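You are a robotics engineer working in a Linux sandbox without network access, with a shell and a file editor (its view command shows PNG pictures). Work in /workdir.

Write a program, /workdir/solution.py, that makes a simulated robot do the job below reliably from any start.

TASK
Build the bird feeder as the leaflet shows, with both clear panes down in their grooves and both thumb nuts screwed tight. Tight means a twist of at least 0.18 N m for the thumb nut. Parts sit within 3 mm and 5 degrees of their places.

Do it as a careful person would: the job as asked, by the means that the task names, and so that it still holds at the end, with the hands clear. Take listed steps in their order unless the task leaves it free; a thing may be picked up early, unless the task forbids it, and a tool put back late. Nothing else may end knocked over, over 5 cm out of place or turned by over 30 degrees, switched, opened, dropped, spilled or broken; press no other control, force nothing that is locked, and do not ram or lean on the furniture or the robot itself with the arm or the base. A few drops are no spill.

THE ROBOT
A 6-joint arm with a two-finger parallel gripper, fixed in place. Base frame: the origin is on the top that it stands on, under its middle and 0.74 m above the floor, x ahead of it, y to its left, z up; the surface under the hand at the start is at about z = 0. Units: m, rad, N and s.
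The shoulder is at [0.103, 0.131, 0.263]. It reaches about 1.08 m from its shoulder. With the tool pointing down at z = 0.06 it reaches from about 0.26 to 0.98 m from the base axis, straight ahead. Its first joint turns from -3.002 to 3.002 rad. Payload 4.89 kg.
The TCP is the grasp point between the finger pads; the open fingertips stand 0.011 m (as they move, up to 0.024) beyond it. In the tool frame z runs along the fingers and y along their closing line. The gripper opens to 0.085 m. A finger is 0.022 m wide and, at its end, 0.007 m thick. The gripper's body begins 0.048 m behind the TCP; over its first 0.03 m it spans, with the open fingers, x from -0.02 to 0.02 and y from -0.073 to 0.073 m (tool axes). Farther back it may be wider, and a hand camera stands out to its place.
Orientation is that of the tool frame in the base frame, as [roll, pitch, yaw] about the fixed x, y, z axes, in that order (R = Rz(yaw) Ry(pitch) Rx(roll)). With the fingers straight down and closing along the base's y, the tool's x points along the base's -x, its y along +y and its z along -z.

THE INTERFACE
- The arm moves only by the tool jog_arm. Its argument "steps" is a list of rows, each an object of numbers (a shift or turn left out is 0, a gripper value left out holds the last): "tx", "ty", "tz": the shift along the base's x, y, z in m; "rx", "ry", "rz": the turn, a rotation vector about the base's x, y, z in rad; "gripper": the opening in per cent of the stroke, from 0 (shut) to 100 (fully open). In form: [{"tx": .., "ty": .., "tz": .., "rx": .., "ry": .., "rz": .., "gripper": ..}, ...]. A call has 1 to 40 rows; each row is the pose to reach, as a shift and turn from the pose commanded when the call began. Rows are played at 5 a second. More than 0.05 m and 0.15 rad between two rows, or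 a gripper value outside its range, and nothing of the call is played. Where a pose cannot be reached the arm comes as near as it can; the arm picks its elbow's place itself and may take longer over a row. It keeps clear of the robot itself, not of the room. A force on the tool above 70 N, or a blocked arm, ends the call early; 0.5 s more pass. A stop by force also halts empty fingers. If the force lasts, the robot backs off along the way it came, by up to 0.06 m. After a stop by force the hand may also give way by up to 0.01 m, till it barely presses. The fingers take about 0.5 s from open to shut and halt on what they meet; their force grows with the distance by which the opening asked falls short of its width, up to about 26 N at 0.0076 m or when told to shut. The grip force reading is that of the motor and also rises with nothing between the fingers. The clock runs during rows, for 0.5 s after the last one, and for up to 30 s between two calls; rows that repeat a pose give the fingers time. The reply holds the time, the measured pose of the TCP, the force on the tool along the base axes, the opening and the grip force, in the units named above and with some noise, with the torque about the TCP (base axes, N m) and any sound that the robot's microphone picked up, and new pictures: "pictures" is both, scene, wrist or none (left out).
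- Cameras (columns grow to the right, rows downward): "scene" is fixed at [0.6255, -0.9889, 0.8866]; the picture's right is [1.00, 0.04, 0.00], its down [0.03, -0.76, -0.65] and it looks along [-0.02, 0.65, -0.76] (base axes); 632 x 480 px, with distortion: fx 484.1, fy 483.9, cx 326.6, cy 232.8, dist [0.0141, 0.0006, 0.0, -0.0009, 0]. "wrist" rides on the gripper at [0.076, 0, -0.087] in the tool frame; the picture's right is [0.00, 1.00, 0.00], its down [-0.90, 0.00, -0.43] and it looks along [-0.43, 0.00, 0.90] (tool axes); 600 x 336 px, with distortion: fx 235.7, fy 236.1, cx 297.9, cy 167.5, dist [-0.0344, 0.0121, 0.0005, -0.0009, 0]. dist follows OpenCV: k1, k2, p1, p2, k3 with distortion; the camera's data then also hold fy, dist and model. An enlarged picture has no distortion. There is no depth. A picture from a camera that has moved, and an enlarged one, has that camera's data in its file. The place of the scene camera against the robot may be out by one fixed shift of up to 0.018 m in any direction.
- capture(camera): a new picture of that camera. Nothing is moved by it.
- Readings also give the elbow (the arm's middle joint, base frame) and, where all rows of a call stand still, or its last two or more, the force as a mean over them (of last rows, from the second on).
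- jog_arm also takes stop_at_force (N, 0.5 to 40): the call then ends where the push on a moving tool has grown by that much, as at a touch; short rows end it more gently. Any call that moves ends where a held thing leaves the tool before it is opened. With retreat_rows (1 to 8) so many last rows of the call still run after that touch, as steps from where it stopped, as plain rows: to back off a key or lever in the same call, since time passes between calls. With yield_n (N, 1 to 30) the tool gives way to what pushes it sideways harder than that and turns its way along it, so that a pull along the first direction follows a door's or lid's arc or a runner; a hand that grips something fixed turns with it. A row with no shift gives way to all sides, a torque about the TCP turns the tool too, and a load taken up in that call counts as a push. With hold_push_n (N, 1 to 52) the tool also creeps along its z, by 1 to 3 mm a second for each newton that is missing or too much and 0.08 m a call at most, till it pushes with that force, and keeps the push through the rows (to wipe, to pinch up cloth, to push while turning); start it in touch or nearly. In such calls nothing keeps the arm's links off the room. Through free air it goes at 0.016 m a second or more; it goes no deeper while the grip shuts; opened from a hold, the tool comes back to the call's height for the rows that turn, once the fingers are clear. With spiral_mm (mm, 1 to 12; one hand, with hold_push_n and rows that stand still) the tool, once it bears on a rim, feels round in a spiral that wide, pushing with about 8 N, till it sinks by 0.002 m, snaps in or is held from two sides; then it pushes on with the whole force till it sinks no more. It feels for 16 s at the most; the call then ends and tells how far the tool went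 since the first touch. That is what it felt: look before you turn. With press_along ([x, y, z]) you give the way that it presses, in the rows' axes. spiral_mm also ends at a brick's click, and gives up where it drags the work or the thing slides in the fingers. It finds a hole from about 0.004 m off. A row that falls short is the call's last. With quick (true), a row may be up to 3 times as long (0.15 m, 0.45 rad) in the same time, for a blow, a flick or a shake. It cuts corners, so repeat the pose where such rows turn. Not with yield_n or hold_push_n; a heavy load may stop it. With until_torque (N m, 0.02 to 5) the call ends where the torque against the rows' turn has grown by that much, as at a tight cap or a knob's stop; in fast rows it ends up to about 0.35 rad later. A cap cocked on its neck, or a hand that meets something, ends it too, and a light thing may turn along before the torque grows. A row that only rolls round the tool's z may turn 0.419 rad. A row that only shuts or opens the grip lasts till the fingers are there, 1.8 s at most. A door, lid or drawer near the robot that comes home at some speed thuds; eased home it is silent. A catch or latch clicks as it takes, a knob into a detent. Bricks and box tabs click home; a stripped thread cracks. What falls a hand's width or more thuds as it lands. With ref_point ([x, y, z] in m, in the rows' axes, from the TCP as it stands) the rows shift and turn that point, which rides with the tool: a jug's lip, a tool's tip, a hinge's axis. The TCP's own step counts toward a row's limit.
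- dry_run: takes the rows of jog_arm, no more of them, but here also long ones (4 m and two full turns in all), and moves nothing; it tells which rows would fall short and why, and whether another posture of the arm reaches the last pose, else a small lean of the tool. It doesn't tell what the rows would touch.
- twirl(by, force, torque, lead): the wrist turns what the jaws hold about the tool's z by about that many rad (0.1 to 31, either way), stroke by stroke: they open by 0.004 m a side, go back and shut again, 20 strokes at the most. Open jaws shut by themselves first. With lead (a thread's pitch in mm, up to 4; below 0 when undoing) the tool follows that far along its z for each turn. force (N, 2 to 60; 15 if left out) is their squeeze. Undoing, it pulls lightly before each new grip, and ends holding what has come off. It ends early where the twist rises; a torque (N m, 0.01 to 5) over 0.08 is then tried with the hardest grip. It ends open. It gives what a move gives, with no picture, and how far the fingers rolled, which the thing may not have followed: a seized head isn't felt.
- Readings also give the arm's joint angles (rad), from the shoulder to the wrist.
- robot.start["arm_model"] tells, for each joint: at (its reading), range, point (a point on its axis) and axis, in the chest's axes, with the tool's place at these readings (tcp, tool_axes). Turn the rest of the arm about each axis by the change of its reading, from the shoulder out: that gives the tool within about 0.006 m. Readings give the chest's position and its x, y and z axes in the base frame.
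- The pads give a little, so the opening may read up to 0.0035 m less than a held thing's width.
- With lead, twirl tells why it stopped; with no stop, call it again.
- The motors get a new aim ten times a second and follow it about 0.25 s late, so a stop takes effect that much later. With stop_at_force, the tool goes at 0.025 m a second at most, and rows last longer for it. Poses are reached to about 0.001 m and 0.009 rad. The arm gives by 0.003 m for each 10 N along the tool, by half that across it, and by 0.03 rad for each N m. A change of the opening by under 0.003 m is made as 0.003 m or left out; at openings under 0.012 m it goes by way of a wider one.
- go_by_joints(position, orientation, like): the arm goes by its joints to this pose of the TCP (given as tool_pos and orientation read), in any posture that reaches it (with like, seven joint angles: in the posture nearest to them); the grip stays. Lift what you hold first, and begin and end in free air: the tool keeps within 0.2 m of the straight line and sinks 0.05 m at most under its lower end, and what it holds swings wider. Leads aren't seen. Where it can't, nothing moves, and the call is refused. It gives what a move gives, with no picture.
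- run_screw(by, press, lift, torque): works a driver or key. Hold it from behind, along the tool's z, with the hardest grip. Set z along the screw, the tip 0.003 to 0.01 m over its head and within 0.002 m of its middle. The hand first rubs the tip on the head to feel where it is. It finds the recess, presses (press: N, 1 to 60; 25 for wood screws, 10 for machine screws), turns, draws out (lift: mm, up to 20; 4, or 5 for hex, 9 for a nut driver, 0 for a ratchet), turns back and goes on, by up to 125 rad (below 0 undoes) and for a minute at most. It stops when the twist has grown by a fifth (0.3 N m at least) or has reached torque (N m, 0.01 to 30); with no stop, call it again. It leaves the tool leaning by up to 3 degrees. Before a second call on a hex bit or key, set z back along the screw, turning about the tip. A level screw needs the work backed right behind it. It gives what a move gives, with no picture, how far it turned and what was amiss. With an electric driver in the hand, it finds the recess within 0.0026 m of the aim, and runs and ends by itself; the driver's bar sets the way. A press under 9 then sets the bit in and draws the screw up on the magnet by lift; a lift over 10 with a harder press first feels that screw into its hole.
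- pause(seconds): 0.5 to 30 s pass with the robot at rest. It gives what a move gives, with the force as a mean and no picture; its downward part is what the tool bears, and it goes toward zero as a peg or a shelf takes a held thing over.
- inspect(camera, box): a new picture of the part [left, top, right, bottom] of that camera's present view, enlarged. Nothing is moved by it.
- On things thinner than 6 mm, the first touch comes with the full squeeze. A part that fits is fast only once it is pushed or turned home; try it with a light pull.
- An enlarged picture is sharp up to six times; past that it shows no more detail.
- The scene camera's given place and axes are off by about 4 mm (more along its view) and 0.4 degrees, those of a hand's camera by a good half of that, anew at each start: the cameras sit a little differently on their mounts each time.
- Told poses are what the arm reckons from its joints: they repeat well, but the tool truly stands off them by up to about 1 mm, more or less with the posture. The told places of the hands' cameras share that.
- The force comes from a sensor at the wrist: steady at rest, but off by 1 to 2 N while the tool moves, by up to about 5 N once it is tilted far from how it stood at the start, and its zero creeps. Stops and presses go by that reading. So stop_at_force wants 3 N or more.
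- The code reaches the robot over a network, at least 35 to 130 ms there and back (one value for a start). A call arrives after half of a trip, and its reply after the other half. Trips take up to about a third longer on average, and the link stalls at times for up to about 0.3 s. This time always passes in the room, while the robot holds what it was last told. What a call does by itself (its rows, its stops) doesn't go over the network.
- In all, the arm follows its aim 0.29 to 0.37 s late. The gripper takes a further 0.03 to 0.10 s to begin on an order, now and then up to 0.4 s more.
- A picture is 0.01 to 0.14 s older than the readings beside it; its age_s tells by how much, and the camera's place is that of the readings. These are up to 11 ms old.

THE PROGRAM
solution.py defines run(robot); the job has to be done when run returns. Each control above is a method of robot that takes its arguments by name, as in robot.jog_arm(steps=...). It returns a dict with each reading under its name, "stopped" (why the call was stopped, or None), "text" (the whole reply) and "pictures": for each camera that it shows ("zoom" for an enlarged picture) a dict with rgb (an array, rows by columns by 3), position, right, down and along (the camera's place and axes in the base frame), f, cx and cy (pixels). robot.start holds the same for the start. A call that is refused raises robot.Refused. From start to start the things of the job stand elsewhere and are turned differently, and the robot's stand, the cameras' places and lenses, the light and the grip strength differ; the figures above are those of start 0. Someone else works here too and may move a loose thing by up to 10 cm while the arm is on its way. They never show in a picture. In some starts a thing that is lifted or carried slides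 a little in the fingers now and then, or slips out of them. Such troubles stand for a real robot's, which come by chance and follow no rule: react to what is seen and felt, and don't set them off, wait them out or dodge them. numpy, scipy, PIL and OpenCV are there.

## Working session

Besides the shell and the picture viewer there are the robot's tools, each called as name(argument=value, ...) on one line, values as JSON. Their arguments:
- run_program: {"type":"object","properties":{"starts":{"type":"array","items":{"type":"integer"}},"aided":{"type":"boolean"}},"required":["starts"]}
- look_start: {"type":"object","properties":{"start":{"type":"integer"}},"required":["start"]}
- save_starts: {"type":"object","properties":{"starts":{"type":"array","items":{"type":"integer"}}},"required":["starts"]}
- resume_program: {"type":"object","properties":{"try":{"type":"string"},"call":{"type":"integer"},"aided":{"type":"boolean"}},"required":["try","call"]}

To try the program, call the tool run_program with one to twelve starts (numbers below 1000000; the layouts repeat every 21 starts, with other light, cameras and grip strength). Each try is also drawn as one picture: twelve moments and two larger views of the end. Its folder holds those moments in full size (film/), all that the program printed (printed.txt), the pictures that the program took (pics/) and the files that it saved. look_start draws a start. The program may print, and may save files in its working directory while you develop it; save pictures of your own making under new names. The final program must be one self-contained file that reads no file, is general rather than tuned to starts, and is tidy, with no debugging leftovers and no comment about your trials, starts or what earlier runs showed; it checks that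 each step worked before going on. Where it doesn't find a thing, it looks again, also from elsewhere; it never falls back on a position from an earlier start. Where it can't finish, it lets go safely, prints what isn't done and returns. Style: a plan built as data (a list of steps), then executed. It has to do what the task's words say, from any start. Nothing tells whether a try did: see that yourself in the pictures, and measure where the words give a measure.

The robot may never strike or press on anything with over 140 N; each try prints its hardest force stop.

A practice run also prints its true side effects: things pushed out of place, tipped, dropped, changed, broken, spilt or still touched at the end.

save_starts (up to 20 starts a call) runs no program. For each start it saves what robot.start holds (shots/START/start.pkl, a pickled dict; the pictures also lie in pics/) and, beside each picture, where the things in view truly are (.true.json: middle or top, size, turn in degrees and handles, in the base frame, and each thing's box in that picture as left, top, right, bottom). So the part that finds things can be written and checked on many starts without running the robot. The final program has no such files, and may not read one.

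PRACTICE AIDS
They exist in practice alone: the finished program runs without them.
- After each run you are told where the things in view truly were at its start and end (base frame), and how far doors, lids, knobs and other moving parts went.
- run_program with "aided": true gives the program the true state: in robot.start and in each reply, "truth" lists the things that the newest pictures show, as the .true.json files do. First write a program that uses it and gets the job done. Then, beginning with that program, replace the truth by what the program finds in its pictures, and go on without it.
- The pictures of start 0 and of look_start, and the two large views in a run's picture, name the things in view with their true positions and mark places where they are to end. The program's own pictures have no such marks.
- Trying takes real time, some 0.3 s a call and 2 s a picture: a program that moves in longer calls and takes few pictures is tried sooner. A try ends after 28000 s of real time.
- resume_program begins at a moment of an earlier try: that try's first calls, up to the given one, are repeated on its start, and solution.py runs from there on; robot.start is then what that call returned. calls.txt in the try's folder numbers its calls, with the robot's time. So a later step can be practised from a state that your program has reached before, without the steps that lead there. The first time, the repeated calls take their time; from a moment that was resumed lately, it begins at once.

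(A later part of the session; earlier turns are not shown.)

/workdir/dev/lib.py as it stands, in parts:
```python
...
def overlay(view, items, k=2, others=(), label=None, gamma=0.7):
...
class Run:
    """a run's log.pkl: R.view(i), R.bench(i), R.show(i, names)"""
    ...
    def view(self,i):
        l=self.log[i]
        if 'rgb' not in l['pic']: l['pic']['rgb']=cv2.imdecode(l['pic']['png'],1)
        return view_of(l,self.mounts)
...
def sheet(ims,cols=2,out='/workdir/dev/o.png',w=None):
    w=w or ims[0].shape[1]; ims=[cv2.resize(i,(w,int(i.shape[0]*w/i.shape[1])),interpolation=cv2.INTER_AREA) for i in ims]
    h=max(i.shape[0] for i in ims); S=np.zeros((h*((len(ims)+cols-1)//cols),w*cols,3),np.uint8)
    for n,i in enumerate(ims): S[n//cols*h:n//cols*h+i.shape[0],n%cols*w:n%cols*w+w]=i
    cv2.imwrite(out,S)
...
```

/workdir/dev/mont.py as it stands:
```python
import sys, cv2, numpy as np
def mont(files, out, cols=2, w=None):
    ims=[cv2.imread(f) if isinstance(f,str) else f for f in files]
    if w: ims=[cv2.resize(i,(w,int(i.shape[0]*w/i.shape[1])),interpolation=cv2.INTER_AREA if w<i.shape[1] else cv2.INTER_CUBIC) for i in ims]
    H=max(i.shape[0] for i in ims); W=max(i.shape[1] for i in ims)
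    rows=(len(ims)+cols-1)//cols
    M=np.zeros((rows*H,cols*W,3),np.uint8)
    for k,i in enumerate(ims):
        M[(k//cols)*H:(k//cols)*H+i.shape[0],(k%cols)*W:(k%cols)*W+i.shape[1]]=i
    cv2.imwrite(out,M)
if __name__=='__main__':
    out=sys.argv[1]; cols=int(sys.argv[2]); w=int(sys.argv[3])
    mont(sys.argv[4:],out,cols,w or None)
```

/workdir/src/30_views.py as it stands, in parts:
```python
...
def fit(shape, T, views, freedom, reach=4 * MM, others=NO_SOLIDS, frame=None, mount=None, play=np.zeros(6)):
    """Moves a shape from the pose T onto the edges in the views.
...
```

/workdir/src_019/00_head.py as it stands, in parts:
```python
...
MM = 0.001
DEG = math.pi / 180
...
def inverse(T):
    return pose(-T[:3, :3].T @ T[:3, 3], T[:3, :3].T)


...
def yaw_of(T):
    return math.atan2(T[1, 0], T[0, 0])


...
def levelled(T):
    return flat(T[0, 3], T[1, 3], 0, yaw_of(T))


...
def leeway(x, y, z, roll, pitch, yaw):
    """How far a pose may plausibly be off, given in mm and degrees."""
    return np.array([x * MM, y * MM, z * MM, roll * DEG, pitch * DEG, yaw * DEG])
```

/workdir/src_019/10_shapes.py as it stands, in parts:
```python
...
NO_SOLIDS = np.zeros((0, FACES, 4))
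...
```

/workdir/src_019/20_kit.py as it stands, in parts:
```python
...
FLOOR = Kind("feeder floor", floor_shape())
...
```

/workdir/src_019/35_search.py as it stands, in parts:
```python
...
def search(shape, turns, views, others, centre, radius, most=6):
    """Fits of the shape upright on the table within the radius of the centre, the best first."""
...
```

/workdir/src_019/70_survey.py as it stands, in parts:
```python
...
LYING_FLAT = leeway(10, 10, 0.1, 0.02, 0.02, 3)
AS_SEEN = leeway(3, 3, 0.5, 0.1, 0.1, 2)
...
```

```bash
cd /workdir; cat dev/mk.py dev/lib.py dev/cases.py dev/sum.py dev/st.sh dev/v.py; ls dev runs; df -h . | tail -1
```

```text
"""mk.py [upto=N] [resume=RUN:s5|c123] [drops=step:share,...] [exp=file] [final=1] -> builds solution.py"""
import sys, glob, pickle, base64, re
o=dict(a.split('=') for a in sys.argv[1:]); res=''
src=''.join(open(f).read() for f in sorted(glob.glob('/workdir/src/*.py')))
if 'final' in o: open('/workdir/solution.py','w').write(src); sys.exit()
if 'resume' in o:
    d,i=o['resume'].split(':'); st=pickle.load(open('/workdir/runs/'+d+'/log.pkl','rb'))['states'][i]
    res=base64.b64encode(pickle.dumps(st)).decode(); print('resume at call',st['call'])
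names='survey look_round take_stock settle_scene_camera do advance choose sight find_part find_holder make_out pick measure insert let_go free_hand twirl tighten check audit drag turn_over'.split()
tr=[n for n in names if re.search(r'def %s\(self'%n,src)]
open('/workdir/solution.py','w').write(src+f"\nUPTO={o.get('upto',99)}\nRESUME={res!r}\nTRACED={tr}\nDROPS={{{o.get('drops','')}}}\n"+open('/workdir/exp/dev_tail.py').read()+(open(o['exp']).read() if 'exp' in o else ''))
import sys, pickle, glob, json, time, os
sys.path.insert(0,'/workdir/dev')
from mont import mont

for _f in sorted(glob.glob('/workdir/src/*.py')):
    exec(compile(open(_f).read(),_f,'exec'))
np.set_printoptions(precision=2,suppress=True,linewidth=170)
def overlay(view, items, k=2, others=(), label=None, gamma=0.7):
    im=cv2.resize(view.rgb[:,:,::-1],None,fx=k,fy=k,interpolation=cv2.INTER_CUBIC)
    im=(255*(im/255.)**gamma).astype(np.uint8)
    for shape,T in items:
        P,_=outline(shape.edges,T,view.eye); s=view.sees(P,np.concatenate([shape.solids_at(T),np.reshape(others,(-1,FACES,4))]))
        for u,v in view.project(P[s])[0]:
            cv2.circle(im,(int(((u+.5)*k-.5)*8),int(((v+.5)*k-.5)*8)),8 if k>1.2 else 4,(255,255,0),-1,cv2.LINE_AA,3)
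    if label: cv2.putText(im,label,(5,18),0,0.55,(0,255,255),1)
    return im
def shapefit(build, par, T, views, freedom, mount=None, reaches=(3,3,2,2,1.5,1,1,.8,.6,.6), others=(), sig=2.0, fixed=()):
    par=dict(par); names=[n for n in par if n not in fixed]
    for reach in reaches:
        reach*=MM; S=build(**par); Ss=[build(**{**par,n:par[n]+1e-5}) for n in names]; rows=[]
        for v in views:
            P,D=outline(S.edges,T,v.eye); s=v.sees(P,np.concatenate([S.solids_at(T),np.reshape(others,(-1,FACES,4))]))
            if not s.any(): continue
            o,w,m,sc=v.edge_offsets(P[s],D[s],reach)
            mv=[sg*p@F[:3,:3] for sg,F in ((1,T),(-1,v.camera)) for p in (m,np.cross(P[s]-F[:3,3],m))]
            sh=[np.sum((outline(x.edges,T,v.eye)[0][s]-P[s])*m,1)/1e-5 if len(x.edges)==len(P) else 0*o for x in Ss]
            rows.append(np.column_stack([o,w,0.08*MM+0.4/sc,*mv,*sh]))
        R=np.vstack(rows); sp=np.maximum(np.concatenate([freedom,[3*MM]*3+[.3*DEG]*3 if mount else np.zeros(6),[sig]*len(names)]),1e-9)
        o,w,nz,J=R[:,0],R[:,1],R[:,2],R[:,3:]*sp; c=np.zeros(len(sp))
        for _ in range(5):
            t=w/(1+((o-J@c)/(nz+reach/4))**2)**2/(3*nz)**2
            c=np.linalg.solve(J.T*t@J+np.eye(len(sp)),J.T@(t*o))
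        res=o-J@c; c*=sp; T=twisted(T,c[:6])
        if mount: mount.twist=mount.twist+c[6:12]
        for n,d in zip(names,c[12:]): par[n]+=d
    inl=(abs(res)<2.5*nz)&(w>.08)
    print({k:round(float(v),2) for k,v in par.items()},'pos',T[:3,3]*1000,'yaw %.2f'%(yaw_of(T)/DEG),'tilt %.2f match %.3f rms %.3f'%(tilt_of(T)/DEG,inl.mean(),res[inl].std()*1000))
    return par,T
def mounts_of(log):
    w=[l for l in log if l['cam']=='wrist'][0]; c=[l for l in log if l['cam']=='scene'][0]
    return {'wrist':Mount(inverse(w['T'])@told_place(w['pic'])),'scene':Mount(told_place(c['pic']))}
def view_of(l, mounts):
    sc=hand_shape(round(l['gap']*1000)).solids_at(l['T'])
    return View(l['pic'],mounts['wrist'],l['T'],sc[:5]) if l['cam']=='wrist' else View(l['pic'],mounts['scene'],np.eye(4),np.concatenate([sc,Posture(l['T']).solids()]))
def views_of(log, tags, mounts, zoom=None):
    return [view_of(l,mounts) for l in log if l['tag'].startswith(tags) and (zoom is None or l['zoom']==zoom)]
def true_floor(D):
    t=D['truth'][0] if isinstance(D['truth'],list) else D['truth']['things'][0]
    return flat(*t['centre'][:2],0,t['yaw']*DEG)
def load_world(s):
    W=pickle.load(open(f'/workdir/dev/world{s}.pkl','rb')); B=Bench()
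    K={k.name:k for k in (FLOOR,LEAFLET,ROOF,STAND,PEG_BLOCK,PERCH_RACK,DISH,ROLL,WEDGE,NUT,WASHER)}
    for n,T in W['things']:
        if n in K: B.add(K[n],T)
    return B
KINDS = {k.name: k for k in list(globals().values()) if isinstance(k, Kind)}
class Run:
    """a run's log.pkl: R.view(i), R.bench(i), R.show(i, names)"""
    def __init__(self, name):
        self.D=pickle.load(open(f'/workdir/runs/{name}/log.pkl','rb')); self.log=self.D['log']; self.old=name<'018'
        self.mounts={k:Mount(t) for k,(t,w) in self.D['mounts'].items()}
        for k,(t,w) in self.D['mounts'].items(): self.mounts[k].twist=w
    def view(self,i):
        l=self.log[i]
        if 'rgb' not in l['pic']: l['pic']['rgb']=cv2.imdecode(l['pic']['png'],1)
        return view_of(l,self.mounts)
    def bench(self,i=None,world=None):
        w=world or (self.log[i]['world'] if i is not None else self.D['world']); B=Bench()
        arm=Thing(None,self.log[-1 if i is None else i]['T'])
        B.things=[Thing(KINDS[n],T@PERCH.rests[0] if n=='perch' and self.old else T) for n,T,c in w]; B.pedestal=B.things[0]; B.arm=arm
        for t,(n,T,c) in zip(B.things,w): t.carrier=arm if c==-2 else None if c==-1 else B.things[c]
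        B.chart_table()
        return B
    def show(self,i,names=None,k=1,at=None):
        B=self.bench(i if at is None else at)
        B.arm.local=self.log[i]['T']
        return overlay(self.view(i),[(t.kind.shape,t.T) for t in B.things[1:] if names is None or t.kind.name in names],k,B.solids(),'%d %s #%d'%(i,self.log[i]['tag'],self.log[i]['call']))
def sheet(ims,cols=2,out='/workdir/dev/o.png',w=None):
    w=w or ims[0].shape[1]; ims=[cv2.resize(i,(w,int(i.shape[0]*w/i.shape[1])),interpolation=cv2.INTER_AREA) for i in ims]
    h=max(i.shape[0] for i in ims); S=np.zeros((h*((len(ims)+cols-1)//cols),w*cols,3),np.uint8)
    for n,i in enumerate(ims): S[n//cols*h:n//cols*h+i.shape[0],n%cols*w:n%cols*w+w]=i
    cv2.imwrite(out,S)
def find(R,tag,name=None,zoom=None,cam=None):
    out=[]
    for i,l in enumerate(R.log):
        held=[n for n,T,c in l['world'] if c==-2]
        if l['tag']==tag and (name is None or name in held) and zoom in (None,l['zoom']) and cam in (None,l['cam']): out.append(i)
    return out
def at_call(R,call): return [i for i,l in enumerate(R.log) if l['call']==call][0]
"""Collects check-time cases (seated part, three views) from runs into dev/cases.pkl"""
exec(open('/workdir/dev/lib.py').read())
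import re
def checks(run):
    R=Run(run); text=open(f'/workdir/runs/{run}/trace.txt').read()
    for s in text.split('STEP ')[1:]:
        n=int(s.split()[0]); blocks=s.split('> check')[1:]
        if not blocks: continue
        k=[int(x) for x in re.findall(r'pic (\d+)',blocks[-1])[:3]]
        B=R.bench(k[0]); F=B.all(FLOOR)[0]; step=PLAN[n]
        part=min([p for p in B.all(step.kind)],key=lambda p:math.dist(p.place,apply(F.T@step.seat,step.kind.shape.middle)))
        V=[R.view(k[0]),R.view(k[1])]; seen=fit(FLOOR.shape,F.T,V,AS_SEEN,4*MM,B.solids([F])).T; F.put(levelled(seen))
        v=R.view(k[2]); v.mount=copy.copy(v.mount); th,sh=B.group(F); fit(sh,seen,[v],FIXED,3*MM,B.solids(th),mount=v.mount,play=leeway(0,0,0,.1,.1,.02)); V.append(v)
        yield n,step,B,part,seen,V
        for i in k: R.log[i]['pic'].pop('rgb',None)
"""sum.py RUN... one line per odd step"""
import sys,re
ALL='-a' in sys.argv
for run in [a for a in sys.argv[1:] if a!='-a']:
    text=open(f'/workdir/runs/{run}/trace.txt').read(); print('==',run,'cpu',re.findall(r'\(cpu (\d+)',text)); steps=text.split('STEP ')[1:]
    for s in steps:
        head=s.split('\n')[0]
        fits=re.findall(r'fit\[(\w+)\] (.*?) m=(\S+) n=(\d+)',s)
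        inh=[max(float(m) for m in re.findall(r'fit\[measure\] .*? m=(\S+)',x) or [0]) for x in s.split('> measure')[1:]]
        fl=[float(m) for w,k,m,n in fits if w=='refit']; ov=[float(m) for w,k,m,n in fits if w=='overlook']; ck=[float(m) for w,k,m,n in fits if w=='check']; si=[float(m) for w,k,m,n in fits if w=='sight']
        chk=re.findall(r'< check (.*)',s); feels=s.count('hold_p='); tr=re.findall(r' ! (.{0,70})',s); ch=re.findall(r'< choose cost (\S+)',s)
        off=max([abs(float(x)) for c in chk for x in re.findall(r'\[(.*?)\]',c)[0].split()] or [9])
        odd=tr or feels or len(inh)!=1 or inh[0]<.7 or min(fl or [0])<.7 or max(ck or [0])<.7 or off>1.5 or 'gone' in s or min(si or [0])<.6
        if odd or ALL: print(' ',head,'|c',*ch,'|si',*si,'|hand',*inh,'|fl %.2f ov %.2f'%(min(fl or [0]),min(ov or [0])),'|feel',feels,'|ck %.2f off %.1f'%(max(ck or [0]),off),*re.findall(r'sight gone .*',s),*tr)
#!/bin/bash
# st.sh run step [width]: one step's compact trace
awk -v s="$2" '/^STEP/{p=($2==s)} p' runs/$1/trace.txt | grep -v ' pic ' | grep -vE '^ > (do|measure|insert|let_go|check|sight|choose|pick)' | sed -E 's/ +/ /g; s/\[ /[/g; s/jog_arm //; s/ F=\[[^]]*\] tq=\[[^]]*\]( gap=[0-9.]+ g=0 )/\1/; s/ t=[0-9]+//; s/ tq=\[[^]]*\]//; s/stopped in row/row/; s/; the commanded pose is now the measured one//' | awk '/fit\[(measure|check)\]/{n++; if(n>1)next} !/fit\[(measure|check)\]/{n=0} 1' | grep -v 'fit\[overlook' | cut -c1-${3:-220}
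"""v.py RUN i,j,k [names|-|all] [cols] [width] -> dev/o.png"""
import sys; exec(open('/workdir/dev/lib.py').read())
R=Run(sys.argv[1]); names=sys.argv[3] if len(sys.argv)>3 else 'all'
names=None if names=='all' else names.split(',')
sheet([R.show(int(i),names) for i in sys.argv[2].split(',')],int(sys.argv[4]) if len(sys.argv)>4 else 2,w=int(sys.argv[5]) if len(sys.argv)>5 else 600)
dev:
c1.py
c2.py
cases.py
d1.py
f1.py
f2.py
f3.py
f4.py
f5.py
lib.py
m1.py
m2.py
m3.py
mk.py
mont.py
moved.py
o.png
o2.py
ortho.py
p1.py
show.py
st.sh
sub.py
sum.py
sv.py
t1.py
t2.py
t3.py
t4.py
t5.py
tr.sh
twist0_-0.5.pkl
twist0_0.pkl
v.py
world0.pkl
world1.pkl
world10.pkl
world12.pkl
world2.pkl
world3.pkl
world4.pkl
world5.pkl
world6.pkl
world8.pkl

runs:
002_start1
003_start0
004_start0
005_start0
006_start0
007_start0
008_start0
009_start0
009_start12
010_start0
010_start1
010_start10
010_start12
010_start2
010_start3
010_start4
010_start5
010_start6
010_start8
011_start0
012_start0
013_start0
014_start1
014_start10
014_start11
014_start12
014_start2
014_start3
014_start4
014_start5
014_start6
014_start7
014_start8
014_start9
015_start4
016_start4
017_start5
018_start12
018_start3
019_start1
019_start13
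019_start14
019_start15
019_start16
019_start17
019_start18
019_start19
019_start2
019_start4
019_start5
019_start7
/dev/vda        252G  3.7G   78G   5% /
```

```bash
cd /workdir; cat exp/dev_tail.py; cat dev/t5.py; python3 dev/sum.py 019_start17 019_start13 019_start4 019_start18 2>&1 | cut -c1-400
```

```text
# ======================================================================== development only
import pickle, time, sys, traceback, base64
np.set_printoptions(precision=1, suppress=True, linewidth=200)
LOG, TRACE, CALLS, STATES = [], open('trace.txt', 'w'), [0], {}
KINDS = {k.name: k for k in list(globals().values()) if isinstance(k, Kind)}
def say(*a):
    print(*a, file=TRACE); TRACE.flush()
def brief(T):
    return '%s %s' % (T[:3, 3] * 1000, np.round(rotvec(T[:3, :3]) / DEG, 2).tolist())
SKIP = ('time', 'tool_pos', 'orientation', 'contact_force', 'wrist_torque', 'finger_gap', 'gripper_force', 'joint angles', 'elbow', 'chest position', 'chest axes', 'mean force')
class Rec:
    def __init__(self, robot): self.robot, self.start, self.b, self.tag, self.Refused, self.cpu, self.t = robot, robot.start, None, '', robot.Refused, time.process_time(), 0
    def __getattr__(self, name):
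        def call(**kw):
            CALLS[0] += 1
            if time.process_time() - self.cpu > 8: say('   (cpu %.0f s)' % (time.process_time() - self.cpu))
            r = getattr(self.robot, name)(**kw)
            for c, p in (r.get('pictures') or {}).items():
                p = dict(p); rgb = p.pop('rgb'); p['png'] = cv2.imencode('.webp', np.ascontiguousarray(rgb), [cv2.IMWRITE_WEBP_QUALITY, 97])[1]
                LOG.append(dict(tag=self.tag, call=CALLS[0], cam=kw.get('camera'), zoom=c == 'zoom', pic=p, T=self.b.arm.T, gap=self.b.arm.gap, truth=r.get('truth'), world=world(self.b), lost=[(t.kind.name, t.T) for t in self.b.bench.lost], twist=self.b.arm.mounts['wrist'].twist))
                say('   #%d pic %d %s %s' % (CALLS[0], len(LOG) - 1, kw.get('camera'), 'zoom' * (c == 'zoom')))
            if name == 'dry_run' and r.get('would fall short'): say('   #%d dry %s' % (CALLS[0], r['text'].replace('\n', ' ')[:200]))
            if 'tool_pos' in r and name != 'dry_run':
                opts = {k: v for k, v in kw.items() if k != 'steps'}; self.t = r['time']
                last = kw['steps'][-1] if 'steps' in kw else {}
                text = [x for x in r['text'].split('\n') if x.split(':')[0] not in SKIP and not x.startswith('joints allow')]
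                text = ' | '.join(text).replace(": the force on the tool changed by as much as was asked; the commanded pose now lies on the row's line, as far along as the tool got", ' (touch)')
                say('   #%d %s n=%d %s d=%s t=%.0f at %s F=%s tq=%s gap=%.1f g=%.0f %s%s' % (CALLS[0], name, len(kw.get('steps', [])), ','.join('%s=%s' % (k[:6], v) for k, v in opts.items() if k != 'press_along'), np.array([last.get(k, 0) for k in ('tx', 'ty', 'tz')]) * 1000, r['time'], np.array(r['tool_pos']) * 1000, np.array(r['contact_force']), np.round(r['wrist_torque'], 2).tolist(), r['finger_gap'] * 1000, r['gripper_force'], 'STOP ' if r['stopped'] else '', text[:500]))
            self.cpu = time.process_time()
            return r
        return call
def world(b, th=None):
    th = th or b.bench.things
    return [(t.kind.name, t.local.copy(), -2 if t.carrier is b.arm else th.index(t.carrier) if t.carrier else -1) for t in th]
def keep(b, key):
    th, a = b.bench.things + b.bench.lost, b.arm
    last = dict(tool_pos=a.T[:3, 3], orientation=Rotation.from_matrix(a.T[:3, :3]).as_euler('xyz'), finger_gap=a.gap, stopped=None, contact_force=a.force)
    STATES[key] = dict(call=CALLS[0], world=world(b, th), lost=len(b.bench.lost), aim=a.aim, last=last, pics=PICS, mounts={k: (m.told, m.twist.copy()) for k, m in a.mounts.items()}, table=b.bench.table, hold=b.hold,
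                       done={PLAN.index(s): th.index(p) for s, p in b.done.items() if p in th}, tight=[th.index(p) for p in b.tight if p in th])
def restore(b, state):
    th = [Thing(KINDS[n], T) for n, T, c in state['world']]
    for t, (n, T, c) in zip(th, state['world']):
        t.carrier = b.arm if c == -2 else None if c == -1 else th[c]
    n = len(th) - state['lost']
    b.bench.things, b.bench.lost, b.bench.pedestal, b.bench.table, b.hold = th[:n], th[n:], th[0], state['table'], state['hold']
    b.done, b.tight = {PLAN[s]: th[p] for s, p in state['done'].items()}, {th[p] for p in state['tight']}
    for k, (told, twist) in state['mounts'].items():
        b.arm.mounts[k].told, b.arm.mounts[k].twist = told, twist
    b.arm.overview.told = b.arm.mounts['scene'].told
    b.arm.aim, b.arm.moves = state['aim'], 8
def traced(cls, name):
    f = getattr(cls, name)
    def g(self, *a, **k):
        if name == 'do': say('STEP', PLAN.index(a[0]), a[0].kind.name, 'call', CALLS[0], 't=%.0f' % self.arm.robot.t); keep(self, 's%d' % PLAN.index(a[0]))
        if name == 'advance': keep(self, 'c%d' % CALLS[0])
        say(' > %s %s' % (name, ' '.join(getattr(getattr(x, 'kind', x), 'name', '') for x in a)), 'c%d' % CALLS[0] if name == 'advance' else '')
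        old, self.arm.robot.tag = self.arm.robot.tag, name
        try:
            r = f(self, *a, **k)
        except Trouble as e:
            if not getattr(e, 'said', 0): say(' ! %s: %s' % (name, e)); e.said = 1
            raise
        finally:
            self.arm.robot.tag = old
        if name == 'check': p = a[0]; say(' < check', 'LOST' * (p not in self.bench.things), brief(inverse(p.kind.nearest(self.floor.T @ a[1].seat, p.T)) @ p.T))
        if name == 'choose': t = r[0]; say(' < choose cost %.1f pinch %s lean %.0f open %.0f berth %s' % (t.cost, t.grip.pinch.point, 180 - tilt_of(t.take(a[0])) / DEG, t.pick.opening * 1000, t.berth.carrier.kind.name if t.berth.carrier else 'table'))
        if name == 'sight' and r: say(' < sight gone', r.kind.name)
        if name in ('find_part', 'find_holder'): say(' < found', brief(a[0].T), a[0].carrier.kind.name if a[0].carrier else '')
        if name == 'make_out': say(' < make_out m=%.2f c=%.2f n=%d %s' % (r.match, r.colour, r.count, brief(r.T)))
        return r
    setattr(cls, name, g)
for _n in TRACED:
    traced(Builder, _n)
_fit = fit
def fit(shape, T, *a, **k):
    r = _fit(shape, T, *a, **k)
    who = sys._getframe(1); who = who.f_back.f_code.co_name if who.f_code.co_name.startswith('<') else who.f_code.co_name
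    if who not in ('match_near', 'fit', 'make_out'):
        say('   fit[%s] %s m=%.2f n=%d moved %s' % (who, next((k.name for k in KINDS.values() if k.shape is shape), 'group'), r.match, r.count, brief(inverse(T) @ r.T)))
    return r
_sure = sure
def sure(f):
    if sys._getframe(1).f_code.co_name != 'take_stock': say('   sure? %.2f+%.2f at %s' % (f.match, f.colour, f.T[:3, 3] * 1000))
    return _sure(f)
if DROPS:
    _travel = Builder.travel
    def travel(self, goal, opening=None, path=None):
        step = next((i for i, s in enumerate(PLAN) if s not in self.done), None)
        if self.held and step in DROPS:
            share = DROPS.pop(step); path = path or self.route(goal)
            self.go(*path[1:max(2, int(len(path) * share))], step=17 * MM); say(' * dev drop'); self.arm.grip(self.hold + 0.03); self.mind_grip()
        _travel(self, goal, opening, path)
    Builder.travel = travel
def run(robot):
    global PICS
    rec = Rec(robot)
    if RESUME:
        state = pickle.loads(base64.b64decode(RESUME)); CALLS[0] = state['call']
        pics = {c: dict(p, rgb=np.zeros(p['shape'], np.uint8)) for c, p in state['pics'].items()}
        rec.start = dict(rec.start if 'tool_pos' in rec.start else state['last'], pictures=pics)
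    PICS = {c: dict({k: v for k, v in p.items() if k != 'rgb'}, shape=p['rgb'].shape) for c, p in rec.start['pictures'].items()}
    rec.b = b = Builder(rec)
    try:
        if RESUME: restore(b, state); b.survey = lambda: None
        if 'experiment' in globals(): experiment(b)
        else:
            try: b.build(PLAN[:UPTO])
            except Trouble as e:
                print('Stopped:', e); say('STOPPED', e); rec.tag = 'end'; b.arm.look(); b.arm.look('scene')
            keep(b, 'end'); b.withdraw()
        print('left', [i for i, s in enumerate(PLAN[:UPTO]) if s not in b.done], 't=%.0f' % rec.t); say('END')
    except Exception as e:
        traceback.print_exc(file=TRACE); print('FAILED', repr(e))
    finally:
        TRACE.flush()
        pickle.dump(dict(log=LOG, states=STATES, world=world(b), mounts={k: (m.told, m.twist) for k, m in b.arm.mounts.items()}), open('log.pkl', 'wb'))
exec(open('/workdir/dev/cases.py').read())
for run in sys.argv[1:]:
  print(run)
  for n,step,B,part,seen,V in checks(run):
    if n not in (1,3,5,7,9,11,14,16): continue
    S=step.kind.shape; seat=step.kind.nearest(seen@step.seat,part.T); others=B.solids([part]); line=''
    T=fit(S,seat,V,SEATED/4,2*MM,others,pose(apply(seat,S.middle))).T
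    for v in V:
        P,D=outline(S.edges,T,v.eye); s=v.sees(P,np.concatenate([S.solids_at(T),others]))
        if s.sum()<10: line+=' | -'; continue
        o,w,m,sc=v.edge_offsets(P[s],D[s],.8*MM); o2,w2,_,_=v.edge_offsets(P[s]+np.array([.004,.004,.005]),D[s],.8*MM)
        o,w,m,sc=v.edge_offsets(P[s],D[s],1.2*MM)
        r=S.edges[s,6]; L=apply(inverse(T),P[s]); out=np.sum(unit((L*[1,1,0])@T[:3,:3].T)*m,1); q=(r!=0)&(w>.2)
        bias=np.mean([np.median((o*np.sign(out))[q&z]) if (q&z).sum()>2 else np.nan for z in (r>0,r<0)])
        line+=' | %.1fpx w %.2f %.2f false %.2f %.2f %.2f b %5.2f'%(sc.mean()/1000,*np.percentile(w,[20,50]),*np.percentile(w2,[30,50,75]),bias*1000)
    print('%-6s'%step.kind.name[-6:],line)
== 019_start17 cpu ['36', '8', '12', '20', '22', '22', '24', '14', '21', '21', '21', '23', '19', '19', '19', '20', '20', '22']
  1 perch call 49 t=95 |c 0.1 |si 0.94 |hand 0.89 0.76 |fl 0.84 ov 0.84 |feel 1 |ck 0.87 off 1.8
  2 perch call 75 t=129 |c 0.0 |si 0.94 |hand 0.94 |fl 0.87 ov 0.87 |feel 0 |ck 0.93 off 2.0
  11 pane call 274 t=434 |c 1.6 0.1 6.5 6.5 6.5 6.5 6.5 6.8 6.5 6.5 6.5 6.5 6.5 6.5 6.5 6.5 6.5 6.5 |si 0.79 1.0 0.69 0.72 0.68 0.72 0.88 0.6 0.78 0.7 0.62 0.74 0.67 0.64 0.72 0.66 0.64 0.7 |hand 0.98 0.81 0.81 0.79 0.82 0.58 0.82 0.77 0.8 0.6 0.85 0.81 0.87 0.61 0.84 0.84 0.82 |fl 0.64 ov 0.48 |feel 12 |ck 0.96 off 5.0 sight gone pane sight gone pane sight gone pane sight gone pane sight gone pan
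== 019_start13 cpu ['36', '8', '11', '15', '13']
  0 seed wedge call 28 t=31 |c 1.5 2.9 |si 0.45 1.0 |hand 0.99 |fl 0.90 ov 0.75 |feel 0 |ck 0.97 off 0.7 sight gone seed wedge
  1 perch call 69 t=127 |c 0.0 |si 0.96 |hand 0.8 0.82 |fl 0.80 ov 0.74 |feel 1 |ck 0.88 off 1.4
  6 suet peg call 180 t=272 |c 0.0 |si 0.94 |hand 0.9 0.97 |fl 0.87 ov 0.73 |feel 1 |ck 0.92 off 1.3
  8 suet roll call 228 t=343 |c 6.2 |si 0.82 |hand 0.79 |fl 0.59 ov 0.70 |feel 0 |ck 0.83 off 1.1
  9 gable call 250 t=382 |c 0.8 0.7 |si 0.96 0.84 |hand 0.92 0.89 0.87 0.9 |fl 0.62 ov 0.51 |feel 2 |ck 0.94 off 4.2
  10 gable call 306 t=468 |c 1.2 |si 0.83 |hand 0.85 0.89 |fl 0.83 ov 0.72 |feel 1 |ck 0.93 off 0.6
  11 pane call 333 t=509 |c 1.9 2.3 |si 0.67 0.79 |hand 0.83 0.88 |fl 0.80 ov 0.77 |feel 1 |ck 0.98 off 0.4 advance: the pane left the fingers find_part: the pane is nowhere to be seen
  12 pane call 560 t=874 |c 2.0 2.0 |si 0.51 0.53 |hand 0.82 |fl 0.86 ov 0.76 |feel 0 |ck 0.99 off 0.4
  13 roof call 587 t=908 |c |si |hand |fl 0.00 ov 0.00 |feel 0 |ck 0.00 off 9.0 choose: no grip reaches the roof choose: no grip reaches the roof choose: no grip reaches the roof choose: no grip reaches the roof choose: no grip reaches the roof choose: no grip reaches the roof choose: no grip reaches the roof choose: no grip reaches the roof do: the roof can't be put in its place
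== 019_start4 cpu ['37', '31']
  0 seed wedge call 28 t=29 |c 1.9 |si 0.08 |hand |fl 0.00 ov 0.00 |feel 0 |ck 0.00 off 9.0 sight gone seed wedge choose: no grip reaches the seed wedge choose: no grip reaches the seed wedge choose: no grip reaches the seed wedge choose: no grip reaches the seed wedge choose: no grip reaches the seed wedge choose: no grip reaches the seed wedge choose: no grip reaches the seed wedge choose: no gr
== 019_start18 cpu []
```

```bash
cd /workdir; grep -v ' pic ' runs/019_start18/trace.txt | cut -c1-200 | head -60; grep ' pic ' runs/019_start18/trace.txt | head -20
```

```text
 > survey  
   #1 jog_arm n=2  d=[ 0.   0.  11.1] t=1 at [  51.  -472.5  300.2] F=[ 0.2 -0.1 -0.6] tq=[0.01, 0.02, 0.0] gap=85.3 g=0 
 > look_round  
   #4 jog_arm n=15  d=[369.   39.3  -0.1] t=7 at [ 419.9 -433.1  299.8] F=[ 0.1 -0.2 -0.1] tq=[0.01, -0.01, -0.01] gap=85.3 g=0 
   #8 jog_arm n=11  d=[-231.3   53.     0.1] t=11 at [ 188.6 -380.3  299.9] F=[ 0.7 -0.2 -0.1] tq=[0.03, 0.1, 0.0] gap=85.3 g=0 
   #11 jog_arm n=16  d=[ 298.7 -295.2    0. ] t=16 at [ 487.5 -674.5  299.6] F=[ 0.3 -0.1 -0.1] tq=[0.01, 0.04, -0.01] gap=85.3 g=0 
   #14 jog_arm n=17  d=[-65.7 345.9   0.1] t=20 at [ 421.4 -329.5  299.9] F=[ 0.7 -0.2 -0.1] tq=[0.03, 0.09, 0.0] gap=85.3 g=0 
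   #18 jog_arm n=17  d=[ 213.2 -168.5    0. ] t=24 at [ 635.2 -497.8  300.1] F=[ 0.1  0.1 -0.2] tq=[-0.02, 0.02, 0.01] gap=85.3 g=0 
   #21 jog_arm n=9  d=[-121.2  161.9   -0. ] t=27 at [ 513.8 -335.9  300.1] F=[ 0.6 -0.2  0. ] tq=[0.03, 0.11, -0.02] gap=85.3 g=0 
   #25 jog_arm n=11  d=[-212.9  126.    -0. ] t=30 at [ 301.2 -209.8  299.8] F=[ 0.8 -0.6 -0.3] tq=[0.1, 0.11, 0.0] gap=85.3 g=0 
   fit[look_round] feeder floor m=0.68 n=10876 moved [-1.4  2.6 -0. ] [-0.0, 0.01, -0.17]
   fit[look_round] feeder floor m=0.68 n=10887 moved [ 0.  -0.1  0. ] [-0.0, 0.01, -0.02]
   fit[look_round] feeder floor m=0.93 n=1143 moved [-0. -0. -0.] [-0.0, 0.0, 0.03]
   fit[look_round] feeder floor m=0.41 n=1136 moved [ 0. -0.  0.] [0.0, -0.0, -0.04]
   fit[look_round] feeder floor m=0.65 n=1170 moved [-0.  0. -0.] [-0.0, 0.0, 0.02]
 > look_round  
   #29 jog_arm n=25  d=[ 109.1 -196.3    0. ] t=40 at [ 409.7 -406.3  300. ] F=[0.8 0.4 0. ] tq=[-0.07, 0.12, -0.01] gap=85.3 g=0 
   #30 jog_arm n=5  d=[ 10. -27.  -0.] t=41 at [ 419.9 -433.1  300.1] F=[ 0.2  0.3 -0.1] tq=[-0.05, 0.04, -0.01] gap=85.3 g=0 
   #34 jog_arm n=11  d=[-231.2   53.5   -0. ] t=46 at [ 188.4 -379.9  300.5] F=[ 0.3  0.  -0.3] tq=[0.0, 0.06, 0.01] gap=85.3 g=0 
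   #37 jog_arm n=16  d=[ 298.7 -295.3   -0.1] t=50 at [ 487.1 -674.5  299.9] F=[ 0.4 -0.1  0.1] tq=[0.02, 0.07, 0.0] gap=85.3 g=0 
   #40 jog_arm n=17  d=[-65.5 346.1   0. ] t=54 at [ 421.9 -328.9  299.6] F=[ 0.8 -0.2  0. ] tq=[0.04, 0.1, -0.01] gap=85.3 g=0 
   #44 jog_arm n=17  d=[ 213.  -168.5    0. ] t=59 at [ 634.6 -497.5  299.6] F=[ 0.6  0.2 -0.2] tq=[-0.03, 0.08, 0.01] gap=85.3 g=0 
   #47 jog_arm n=9  d=[-121.1  162.     0. ] t=62 at [ 513.9 -335.6  300. ] F=[ 0.4 -0.1  0.2] tq=[0.02, 0.05, 0.01] gap=85.3 g=0 
   #51 jog_arm n=11  d=[-212.8  126.1   -0. ] t=65 at [ 301.  -209.6  300. ] F=[ 1.  -0.3 -0.2] tq=[0.04, 0.13, 0.0] gap=85.3 g=0 
   fit[look_round] feeder floor m=0.69 n=10873 moved [-1.4  2.1 -0. ] [0.0, 0.02, -0.3]
   fit[look_round] feeder floor m=0.69 n=10885 moved [ 0.  -0.3  0. ] [0.0, 0.02, -0.01]
   fit[look_round] feeder floor m=0.93 n=1145 moved [-0.  0. -0.] [-0.0, 0.0, -0.02]
   fit[look_round] feeder floor m=0.43 n=1134 moved [-0.1 -0.1 -0. ] [0.0, -0.0, 0.2]
   fit[look_round] feeder floor m=0.62 n=1171 moved [ 0.  -0.1 -0. ] [0.0, 0.0, 0.04]
 > look_round  
   #55 jog_arm n=25  d=[ 109.1 -196.6    0. ] t=74 at [ 409.9 -406.2  300.1] F=[ 0.   0.1 -0.4] tq=[-0.02, 0.0, -0.02] gap=85.3 g=0 
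   #56 jog_arm n=5  d=[ 10.  -27.1  -0. ] t=76 at [ 419.8 -433.3  299.6] F=[ 0.3  0.2 -0.5] tq=[-0.03, 0.05, 0.0] gap=85.3 g=0 
   #60 jog_arm n=11  d=[-231.4   53.6    0. ] t=81 at [ 188.6 -379.1  299.8] F=[ 0.7 -0.6 -0.1] tq=[0.07, 0.1, -0.01] gap=85.3 g=0 
   #63 jog_arm n=16  d=[ 298.2 -295.8    0. ] t=85 at [ 486.7 -674.8  299.9] F=[ 0.4 -0.1 -0.2] tq=[0.0, 0.06, 0.0] gap=85.3 g=0 
   #66 jog_arm n=17  d=[-65.1 346.2   0. ] t=89 at [ 421.4 -328.7  299.6] F=[ 0.7 -0.4 -0.4] tq=[0.06, 0.07, 0.0] gap=85.3 g=0 
   #70 jog_arm n=17  d=[ 212.9 -168.9    0. ] t=94 at [ 634.7 -497.9  300.1] F=[ 0.3  0.  -0.2] tq=[-0.01, 0.05, 0.0] gap=85.3 g=0 
   #73 jog_arm n=9  d=[-120.9  162.1   -0. ] t=96 at [ 513.8 -336.   299.9] F=[0.6 0.  0.2] tq=[0.0, 0.08, -0.01] gap=85.3 g=0 
   #77 jog_arm n=11  d=[-212.7  126.4    0. ] t=100 at [ 301.2 -208.9  299.7] F=[ 1.  -0.3  0. ] tq=[0.03, 0.14, 0.0] gap=85.3 g=0 
   fit[look_round] feeder floor m=0.69 n=10868 moved [-1.3  2.5 -0. ] [-0.0, 0.01, -0.2]
   fit[look_round] feeder floor m=0.69 n=10848 moved [-0.   0.1  0. ] [-0.0, 0.01, -0.01]
   fit[look_round] feeder floor m=0.92 n=1137 moved [ 0.  0. -0.] [-0.0, 0.0, 0.01]
   fit[look_round] feeder floor m=0.47 n=1136 moved [-0.5  0.1 -0. ] [0.0, -0.0, -0.09]
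   fit[look_round] feeder floor m=0.65 n=1170 moved [ 0.  -0.1 -0. ] [-0.0, 0.0, 0.03]
 ! survey: the views of the feeder floor don't agree
STOPPED the views of the feeder floor don't agree
   #81 jog_arm n=2  d=[0. 0. 0.] t=103 at [ 301.3 -209.   299.7] F=[ 1.  -0.3 -0.1] tq=[0.04, 0.13, -0.01] gap=85.3 g=0 
END
   #2 pic 0 scene 
   #5 pic 1 wrist 
   #6 pic 2 wrist zoom
   #9 pic 3 wrist 
   #12 pic 4 wrist 
   #15 pic 5 wrist 
   #16 pic 6 wrist zoom
   #19 pic 7 wrist 
   #22 pic 8 wrist 
   #23 pic 9 wrist zoom
   #26 pic 10 wrist 
   #27 pic 11 scene 
   #31 pic 12 wrist 
   #32 pic 13 wrist zoom
   #35 pic 14 wrist 
   #38 pic 15 wrist 
   #41 pic 16 wrist 
   #42 pic 17 wrist zoom
   #45 pic 18 wrist 
   #48 pic 19 wrist 
```

```bash
cd /workdir; cat > dev/t6.py <<'EOF'
exec(open('/workdir/dev/lib.py').read())
R=Run('019_start18'); m=R.mounts['wrist']
print(m.twist)
V=[R.view(i) for i in (1,3,4,5,7,8,10)]; C=[R.view(i) for i in (2,6,9)]
f=search(FLOOR.shape,2,V[:1],NO_SOLIDS,np.array([.45,-.4,0]),.3)[0]; F=f.T; print(f.match,F[:3,3]*1000,yaw_of(F)/DEG)
for reach in (8,2):
    F=levelled(fit(FLOOR.shape,F,V+C,LYING_FLAT,reach*MM,mount=m,play=leeway(3,3,3,.3,.3,.3)).T)
    print(m.twist[:3]*1000,m.twist[3:]/DEG,F[:3,3]*1000,[round(fit(FLOOR.shape,F,[v],AS_SEEN/10,MM).match,2) for v in V+C])
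for v in V+C:
    g=fit(FLOOR.shape,F,[v],AS_SEEN*3,8*MM); print((inverse(F)@g.T)[:3,3]*1000,yaw_of(inverse(F)@g.T)/DEG,g.match)
sheet([overlay(v,[(FLOOR.shape,F)],1) for v in C+V[:1]],2)
EOF
python3 dev/t6.py
```

```text
[0. 0. 0. 0. 0. 0.]
0.8565217391304348 [ 471.34 -378.4    -0.  ] 135.33943715401648
[ 2.25  0.93 -1.06] [-0.23 -0.17  0.05] [ 472.84 -375.07    0.  ] [0.85, 0.87, 0.9, 0.9, 0.6, 0.67, 0.63, 0.9, 0.91, 0.63]
[ 2.34  2.66 -0.45] [-0.19 -0.19  0.15] [ 474.07 -374.03    0.  ] [0.85, 0.88, 0.9, 0.88, 0.89, 0.88, 0.93, 0.9, 0.92, 0.91]
[ 0.13 -0.09 -0.26] 0.04666953687279761 0.8532513181019332
[-0.33 -0.85  0.47] 0.09364239498007335 0.8814993954050786
[ 0.4  -0.48 -0.27] -0.08307016557807359 0.8966565349544073
[-0.2   0.13 -0.68] 0.04379813725298807 0.8935795954265612
[ 0.58  0.05 -0.61] -0.06797486161490308 0.8959537572254336
[-0.02  0.28 -0.36] 0.032658588199154015 0.8752136752136752
[-0.8   0.05 -0.3 ] -0.0823372207645819 0.9258635214827295
[ 0.05 -0.11 -0.41] 0.02865821396821264 0.9112478031634447
[-0.14  0.15 -0.48] 0.03042256062229082 0.9173262972735268
[ 0.08  0.1  -0.31] 0.026825168400406583 0.9051282051282051
```

View /workdir/dev/o.png

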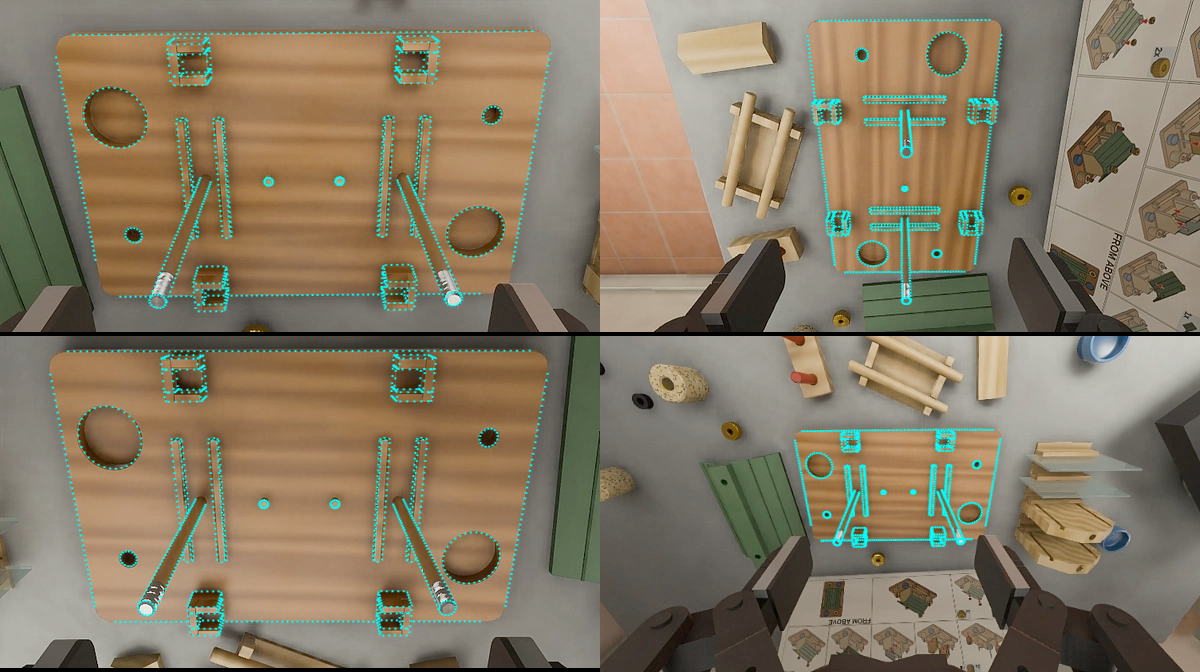

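```bash
cd /workdir; python3 dev/t5.py 019_start19 019_start7 019_start14 2>&1 | grep -v Warn
```

```text
019_start19
perch   | 1.6px w 0.95 0.99 false 0.00 0.15 0.95 b  0.37 | 2.1px w 0.96 0.99 false 0.00 0.00 0.53 b  0.25 | 3.0px w 0.88 0.95 false 0.12 0.22 0.56 b -0.01
r dish  | 1.6px w 0.87 0.96 false 0.08 0.53 0.85 b -0.03 | 5.7px w 0.88 0.95 false 0.13 0.22 0.76 b  0.19 | 2.9px w 0.94 0.97 false 0.14 0.29 0.54 b  0.10
et peg  | 1.4px w 0.57 0.66 false 0.11 0.19 0.33 b -0.24 | 7.3px w 0.52 0.64 false 0.05 0.11 0.25 b -0.04 | 2.8px w 0.95 0.99 false 0.28 0.56 0.69 b   nan
t roll  | 1.5px w 0.62 0.92 false 0.21 0.45 0.75 b -0.04 | 5.1px w 0.65 0.93 false 0.12 0.26 0.73 b -0.03 | 2.8px w 0.85 0.93 false 0.29 0.50 0.75 b -0.18
gable   | 1.4px w 0.21 0.44 false 0.11 0.40 0.93 b   nan | 2.9px w 0.21 0.53 false 0.10 0.35 0.93 b   nan | 3.0px w 0.84 0.97 false 0.10 0.30 0.59 b   nan
pane    | 1.4px w 0.98 0.98 false 0.11 0.32 0.55 b   nan | 2.1px w 0.98 0.98 false 0.14 0.22 0.32 b   nan | 3.1px w 0.49 0.84 false 0.09 0.18 0.63 b   nan
washer  | 1.5px w 0.87 0.98 false 0.31 0.48 0.92 b -0.16 | 9.1px w 0.72 0.95 false 0.09 0.24 0.82 b  0.04 | 3.2px w 0.87 0.95 false 0.17 0.40 0.60 b -0.06
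mb nut  | 1.5px w 0.97 0.98 false 0.17 0.74 0.97 b  0.32 | 8.8px w 0.86 0.96 false 0.18 0.32 0.80 b -0.04 | 3.2px w 0.90 0.98 false 0.20 0.46 0.82 b  0.12
019_start7
perch   | 1.5px w 0.97 0.98 false 0.46 0.80 0.95 b  0.40 | 2.1px w 0.97 0.98 false 0.00 0.37 0.79 b  0.35 | 2.5px w 0.93 0.95 false 0.08 0.32 0.65 b  0.01
r dish  | 1.5px w 0.87 0.97 false 0.36 0.68 0.95 b  0.08 | 5.8px w 0.89 0.95 false 0.21 0.43 0.82 b  0.08 | 2.5px w 0.95 0.98 false 0.09 0.17 0.35 b  0.19
et peg  | 1.3px w 0.56 0.65 false 0.08 0.18 0.36 b -0.33 | 7.3px w 0.53 0.62 false 0.08 0.11 0.21 b -0.05 | 2.5px w 0.98 0.99 false 0.06 0.32 0.72 b -0.18
t roll  | 1.4px w 0.60 0.89 false 0.14 0.39 0.67 b -0.08 | 5.1px w 0.65 0.90 false 0.09 0.24 0.61 b  0.01 | 2.5px w 0.90 0.94 false 0.13 0.34 0.76 b -0.16
gable   | 1.4px w 0.17 0.42 false 0.12 0.38 0.81 b   nan | 2.9px w 0.21 0.48 false 0.15 0.37 0.80 b   nan | 2.6px w 0.81 0.97 false 0.08 0.36 0.77 b   nan
pane    | 1.3px w 0.96 0.97 false 0.00 0.04 0.26 b   nan | 2.1px w 0.96 0.97 false 0.20 0.27 0.37 b   nan | 2.7px w 0.58 0.94 false 0.00 0.51 0.86 b   nan
washer  | 1.5px w 0.90 0.97 false 0.45 0.66 0.94 b -0.09 | 8.9px w 0.74 0.95 false 0.20 0.36 0.75 b  0.02 | 2.7px w 0.83 0.98 false 0.00 0.15 0.50 b -0.03
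mb nut  | 1.4px w 0.69 0.98 false 0.00 0.49 0.94 b  0.09 | 8.5px w 0.72 0.95 false 0.27 0.45 0.82 b  0.09 | 2.8px w 0.95 0.98 false 0.00 0.26 0.76 b  0.17
019_start14
r dish  | 1.5px w 0.89 0.96 false 0.38 0.75 0.95 b  0.15 | 5.8px w 0.89 0.95 false 0.17 0.35 0.85 b -0.02 | 2.9px w 0.97 0.98 false 0.16 0.28 0.45 b   nan
et peg  | 1.4px w 0.60 0.69 false 0.00 0.14 0.29 b -0.28 | 7.2px w 0.55 0.65 false 0.06 0.10 0.20 b -0.02 | -
t roll  | 1.5px w 0.60 0.87 false 0.17 0.38 0.62 b -0.04 | 5.1px w 0.63 0.88 false 0.10 0.23 0.62 b -0.04 | 2.8px w 0.87 0.92 false 0.28 0.40 0.66 b   nan
gable   | 1.3px w 0.09 0.60 false 0.01 0.29 0.70 b   nan | 2.9px w 0.11 0.65 false 0.01 0.22 0.70 b   nan | 2.9px w 0.71 0.80 false 0.10 0.25 0.43 b   nan
pane    | 1.4px w 0.95 0.96 false 0.11 0.34 0.97 b   nan | 2.1px w 0.95 0.97 false 0.18 0.34 0.96 b   nan | 3.1px w 0.84 0.98 false 0.00 0.06 0.34 b   nan
washer  | 1.5px w 0.87 0.98 false 0.39 0.56 0.87 b -0.08 | 9.1px w 0.80 0.97 false 0.16 0.31 0.89 b -0.00 | -
mb nut  | 1.5px w 0.88 0.98 false 0.06 0.17 0.87 b  0.12 | 8.6px w 0.88 0.96 false 0.11 0.22 0.63 b  0.20 | -
```

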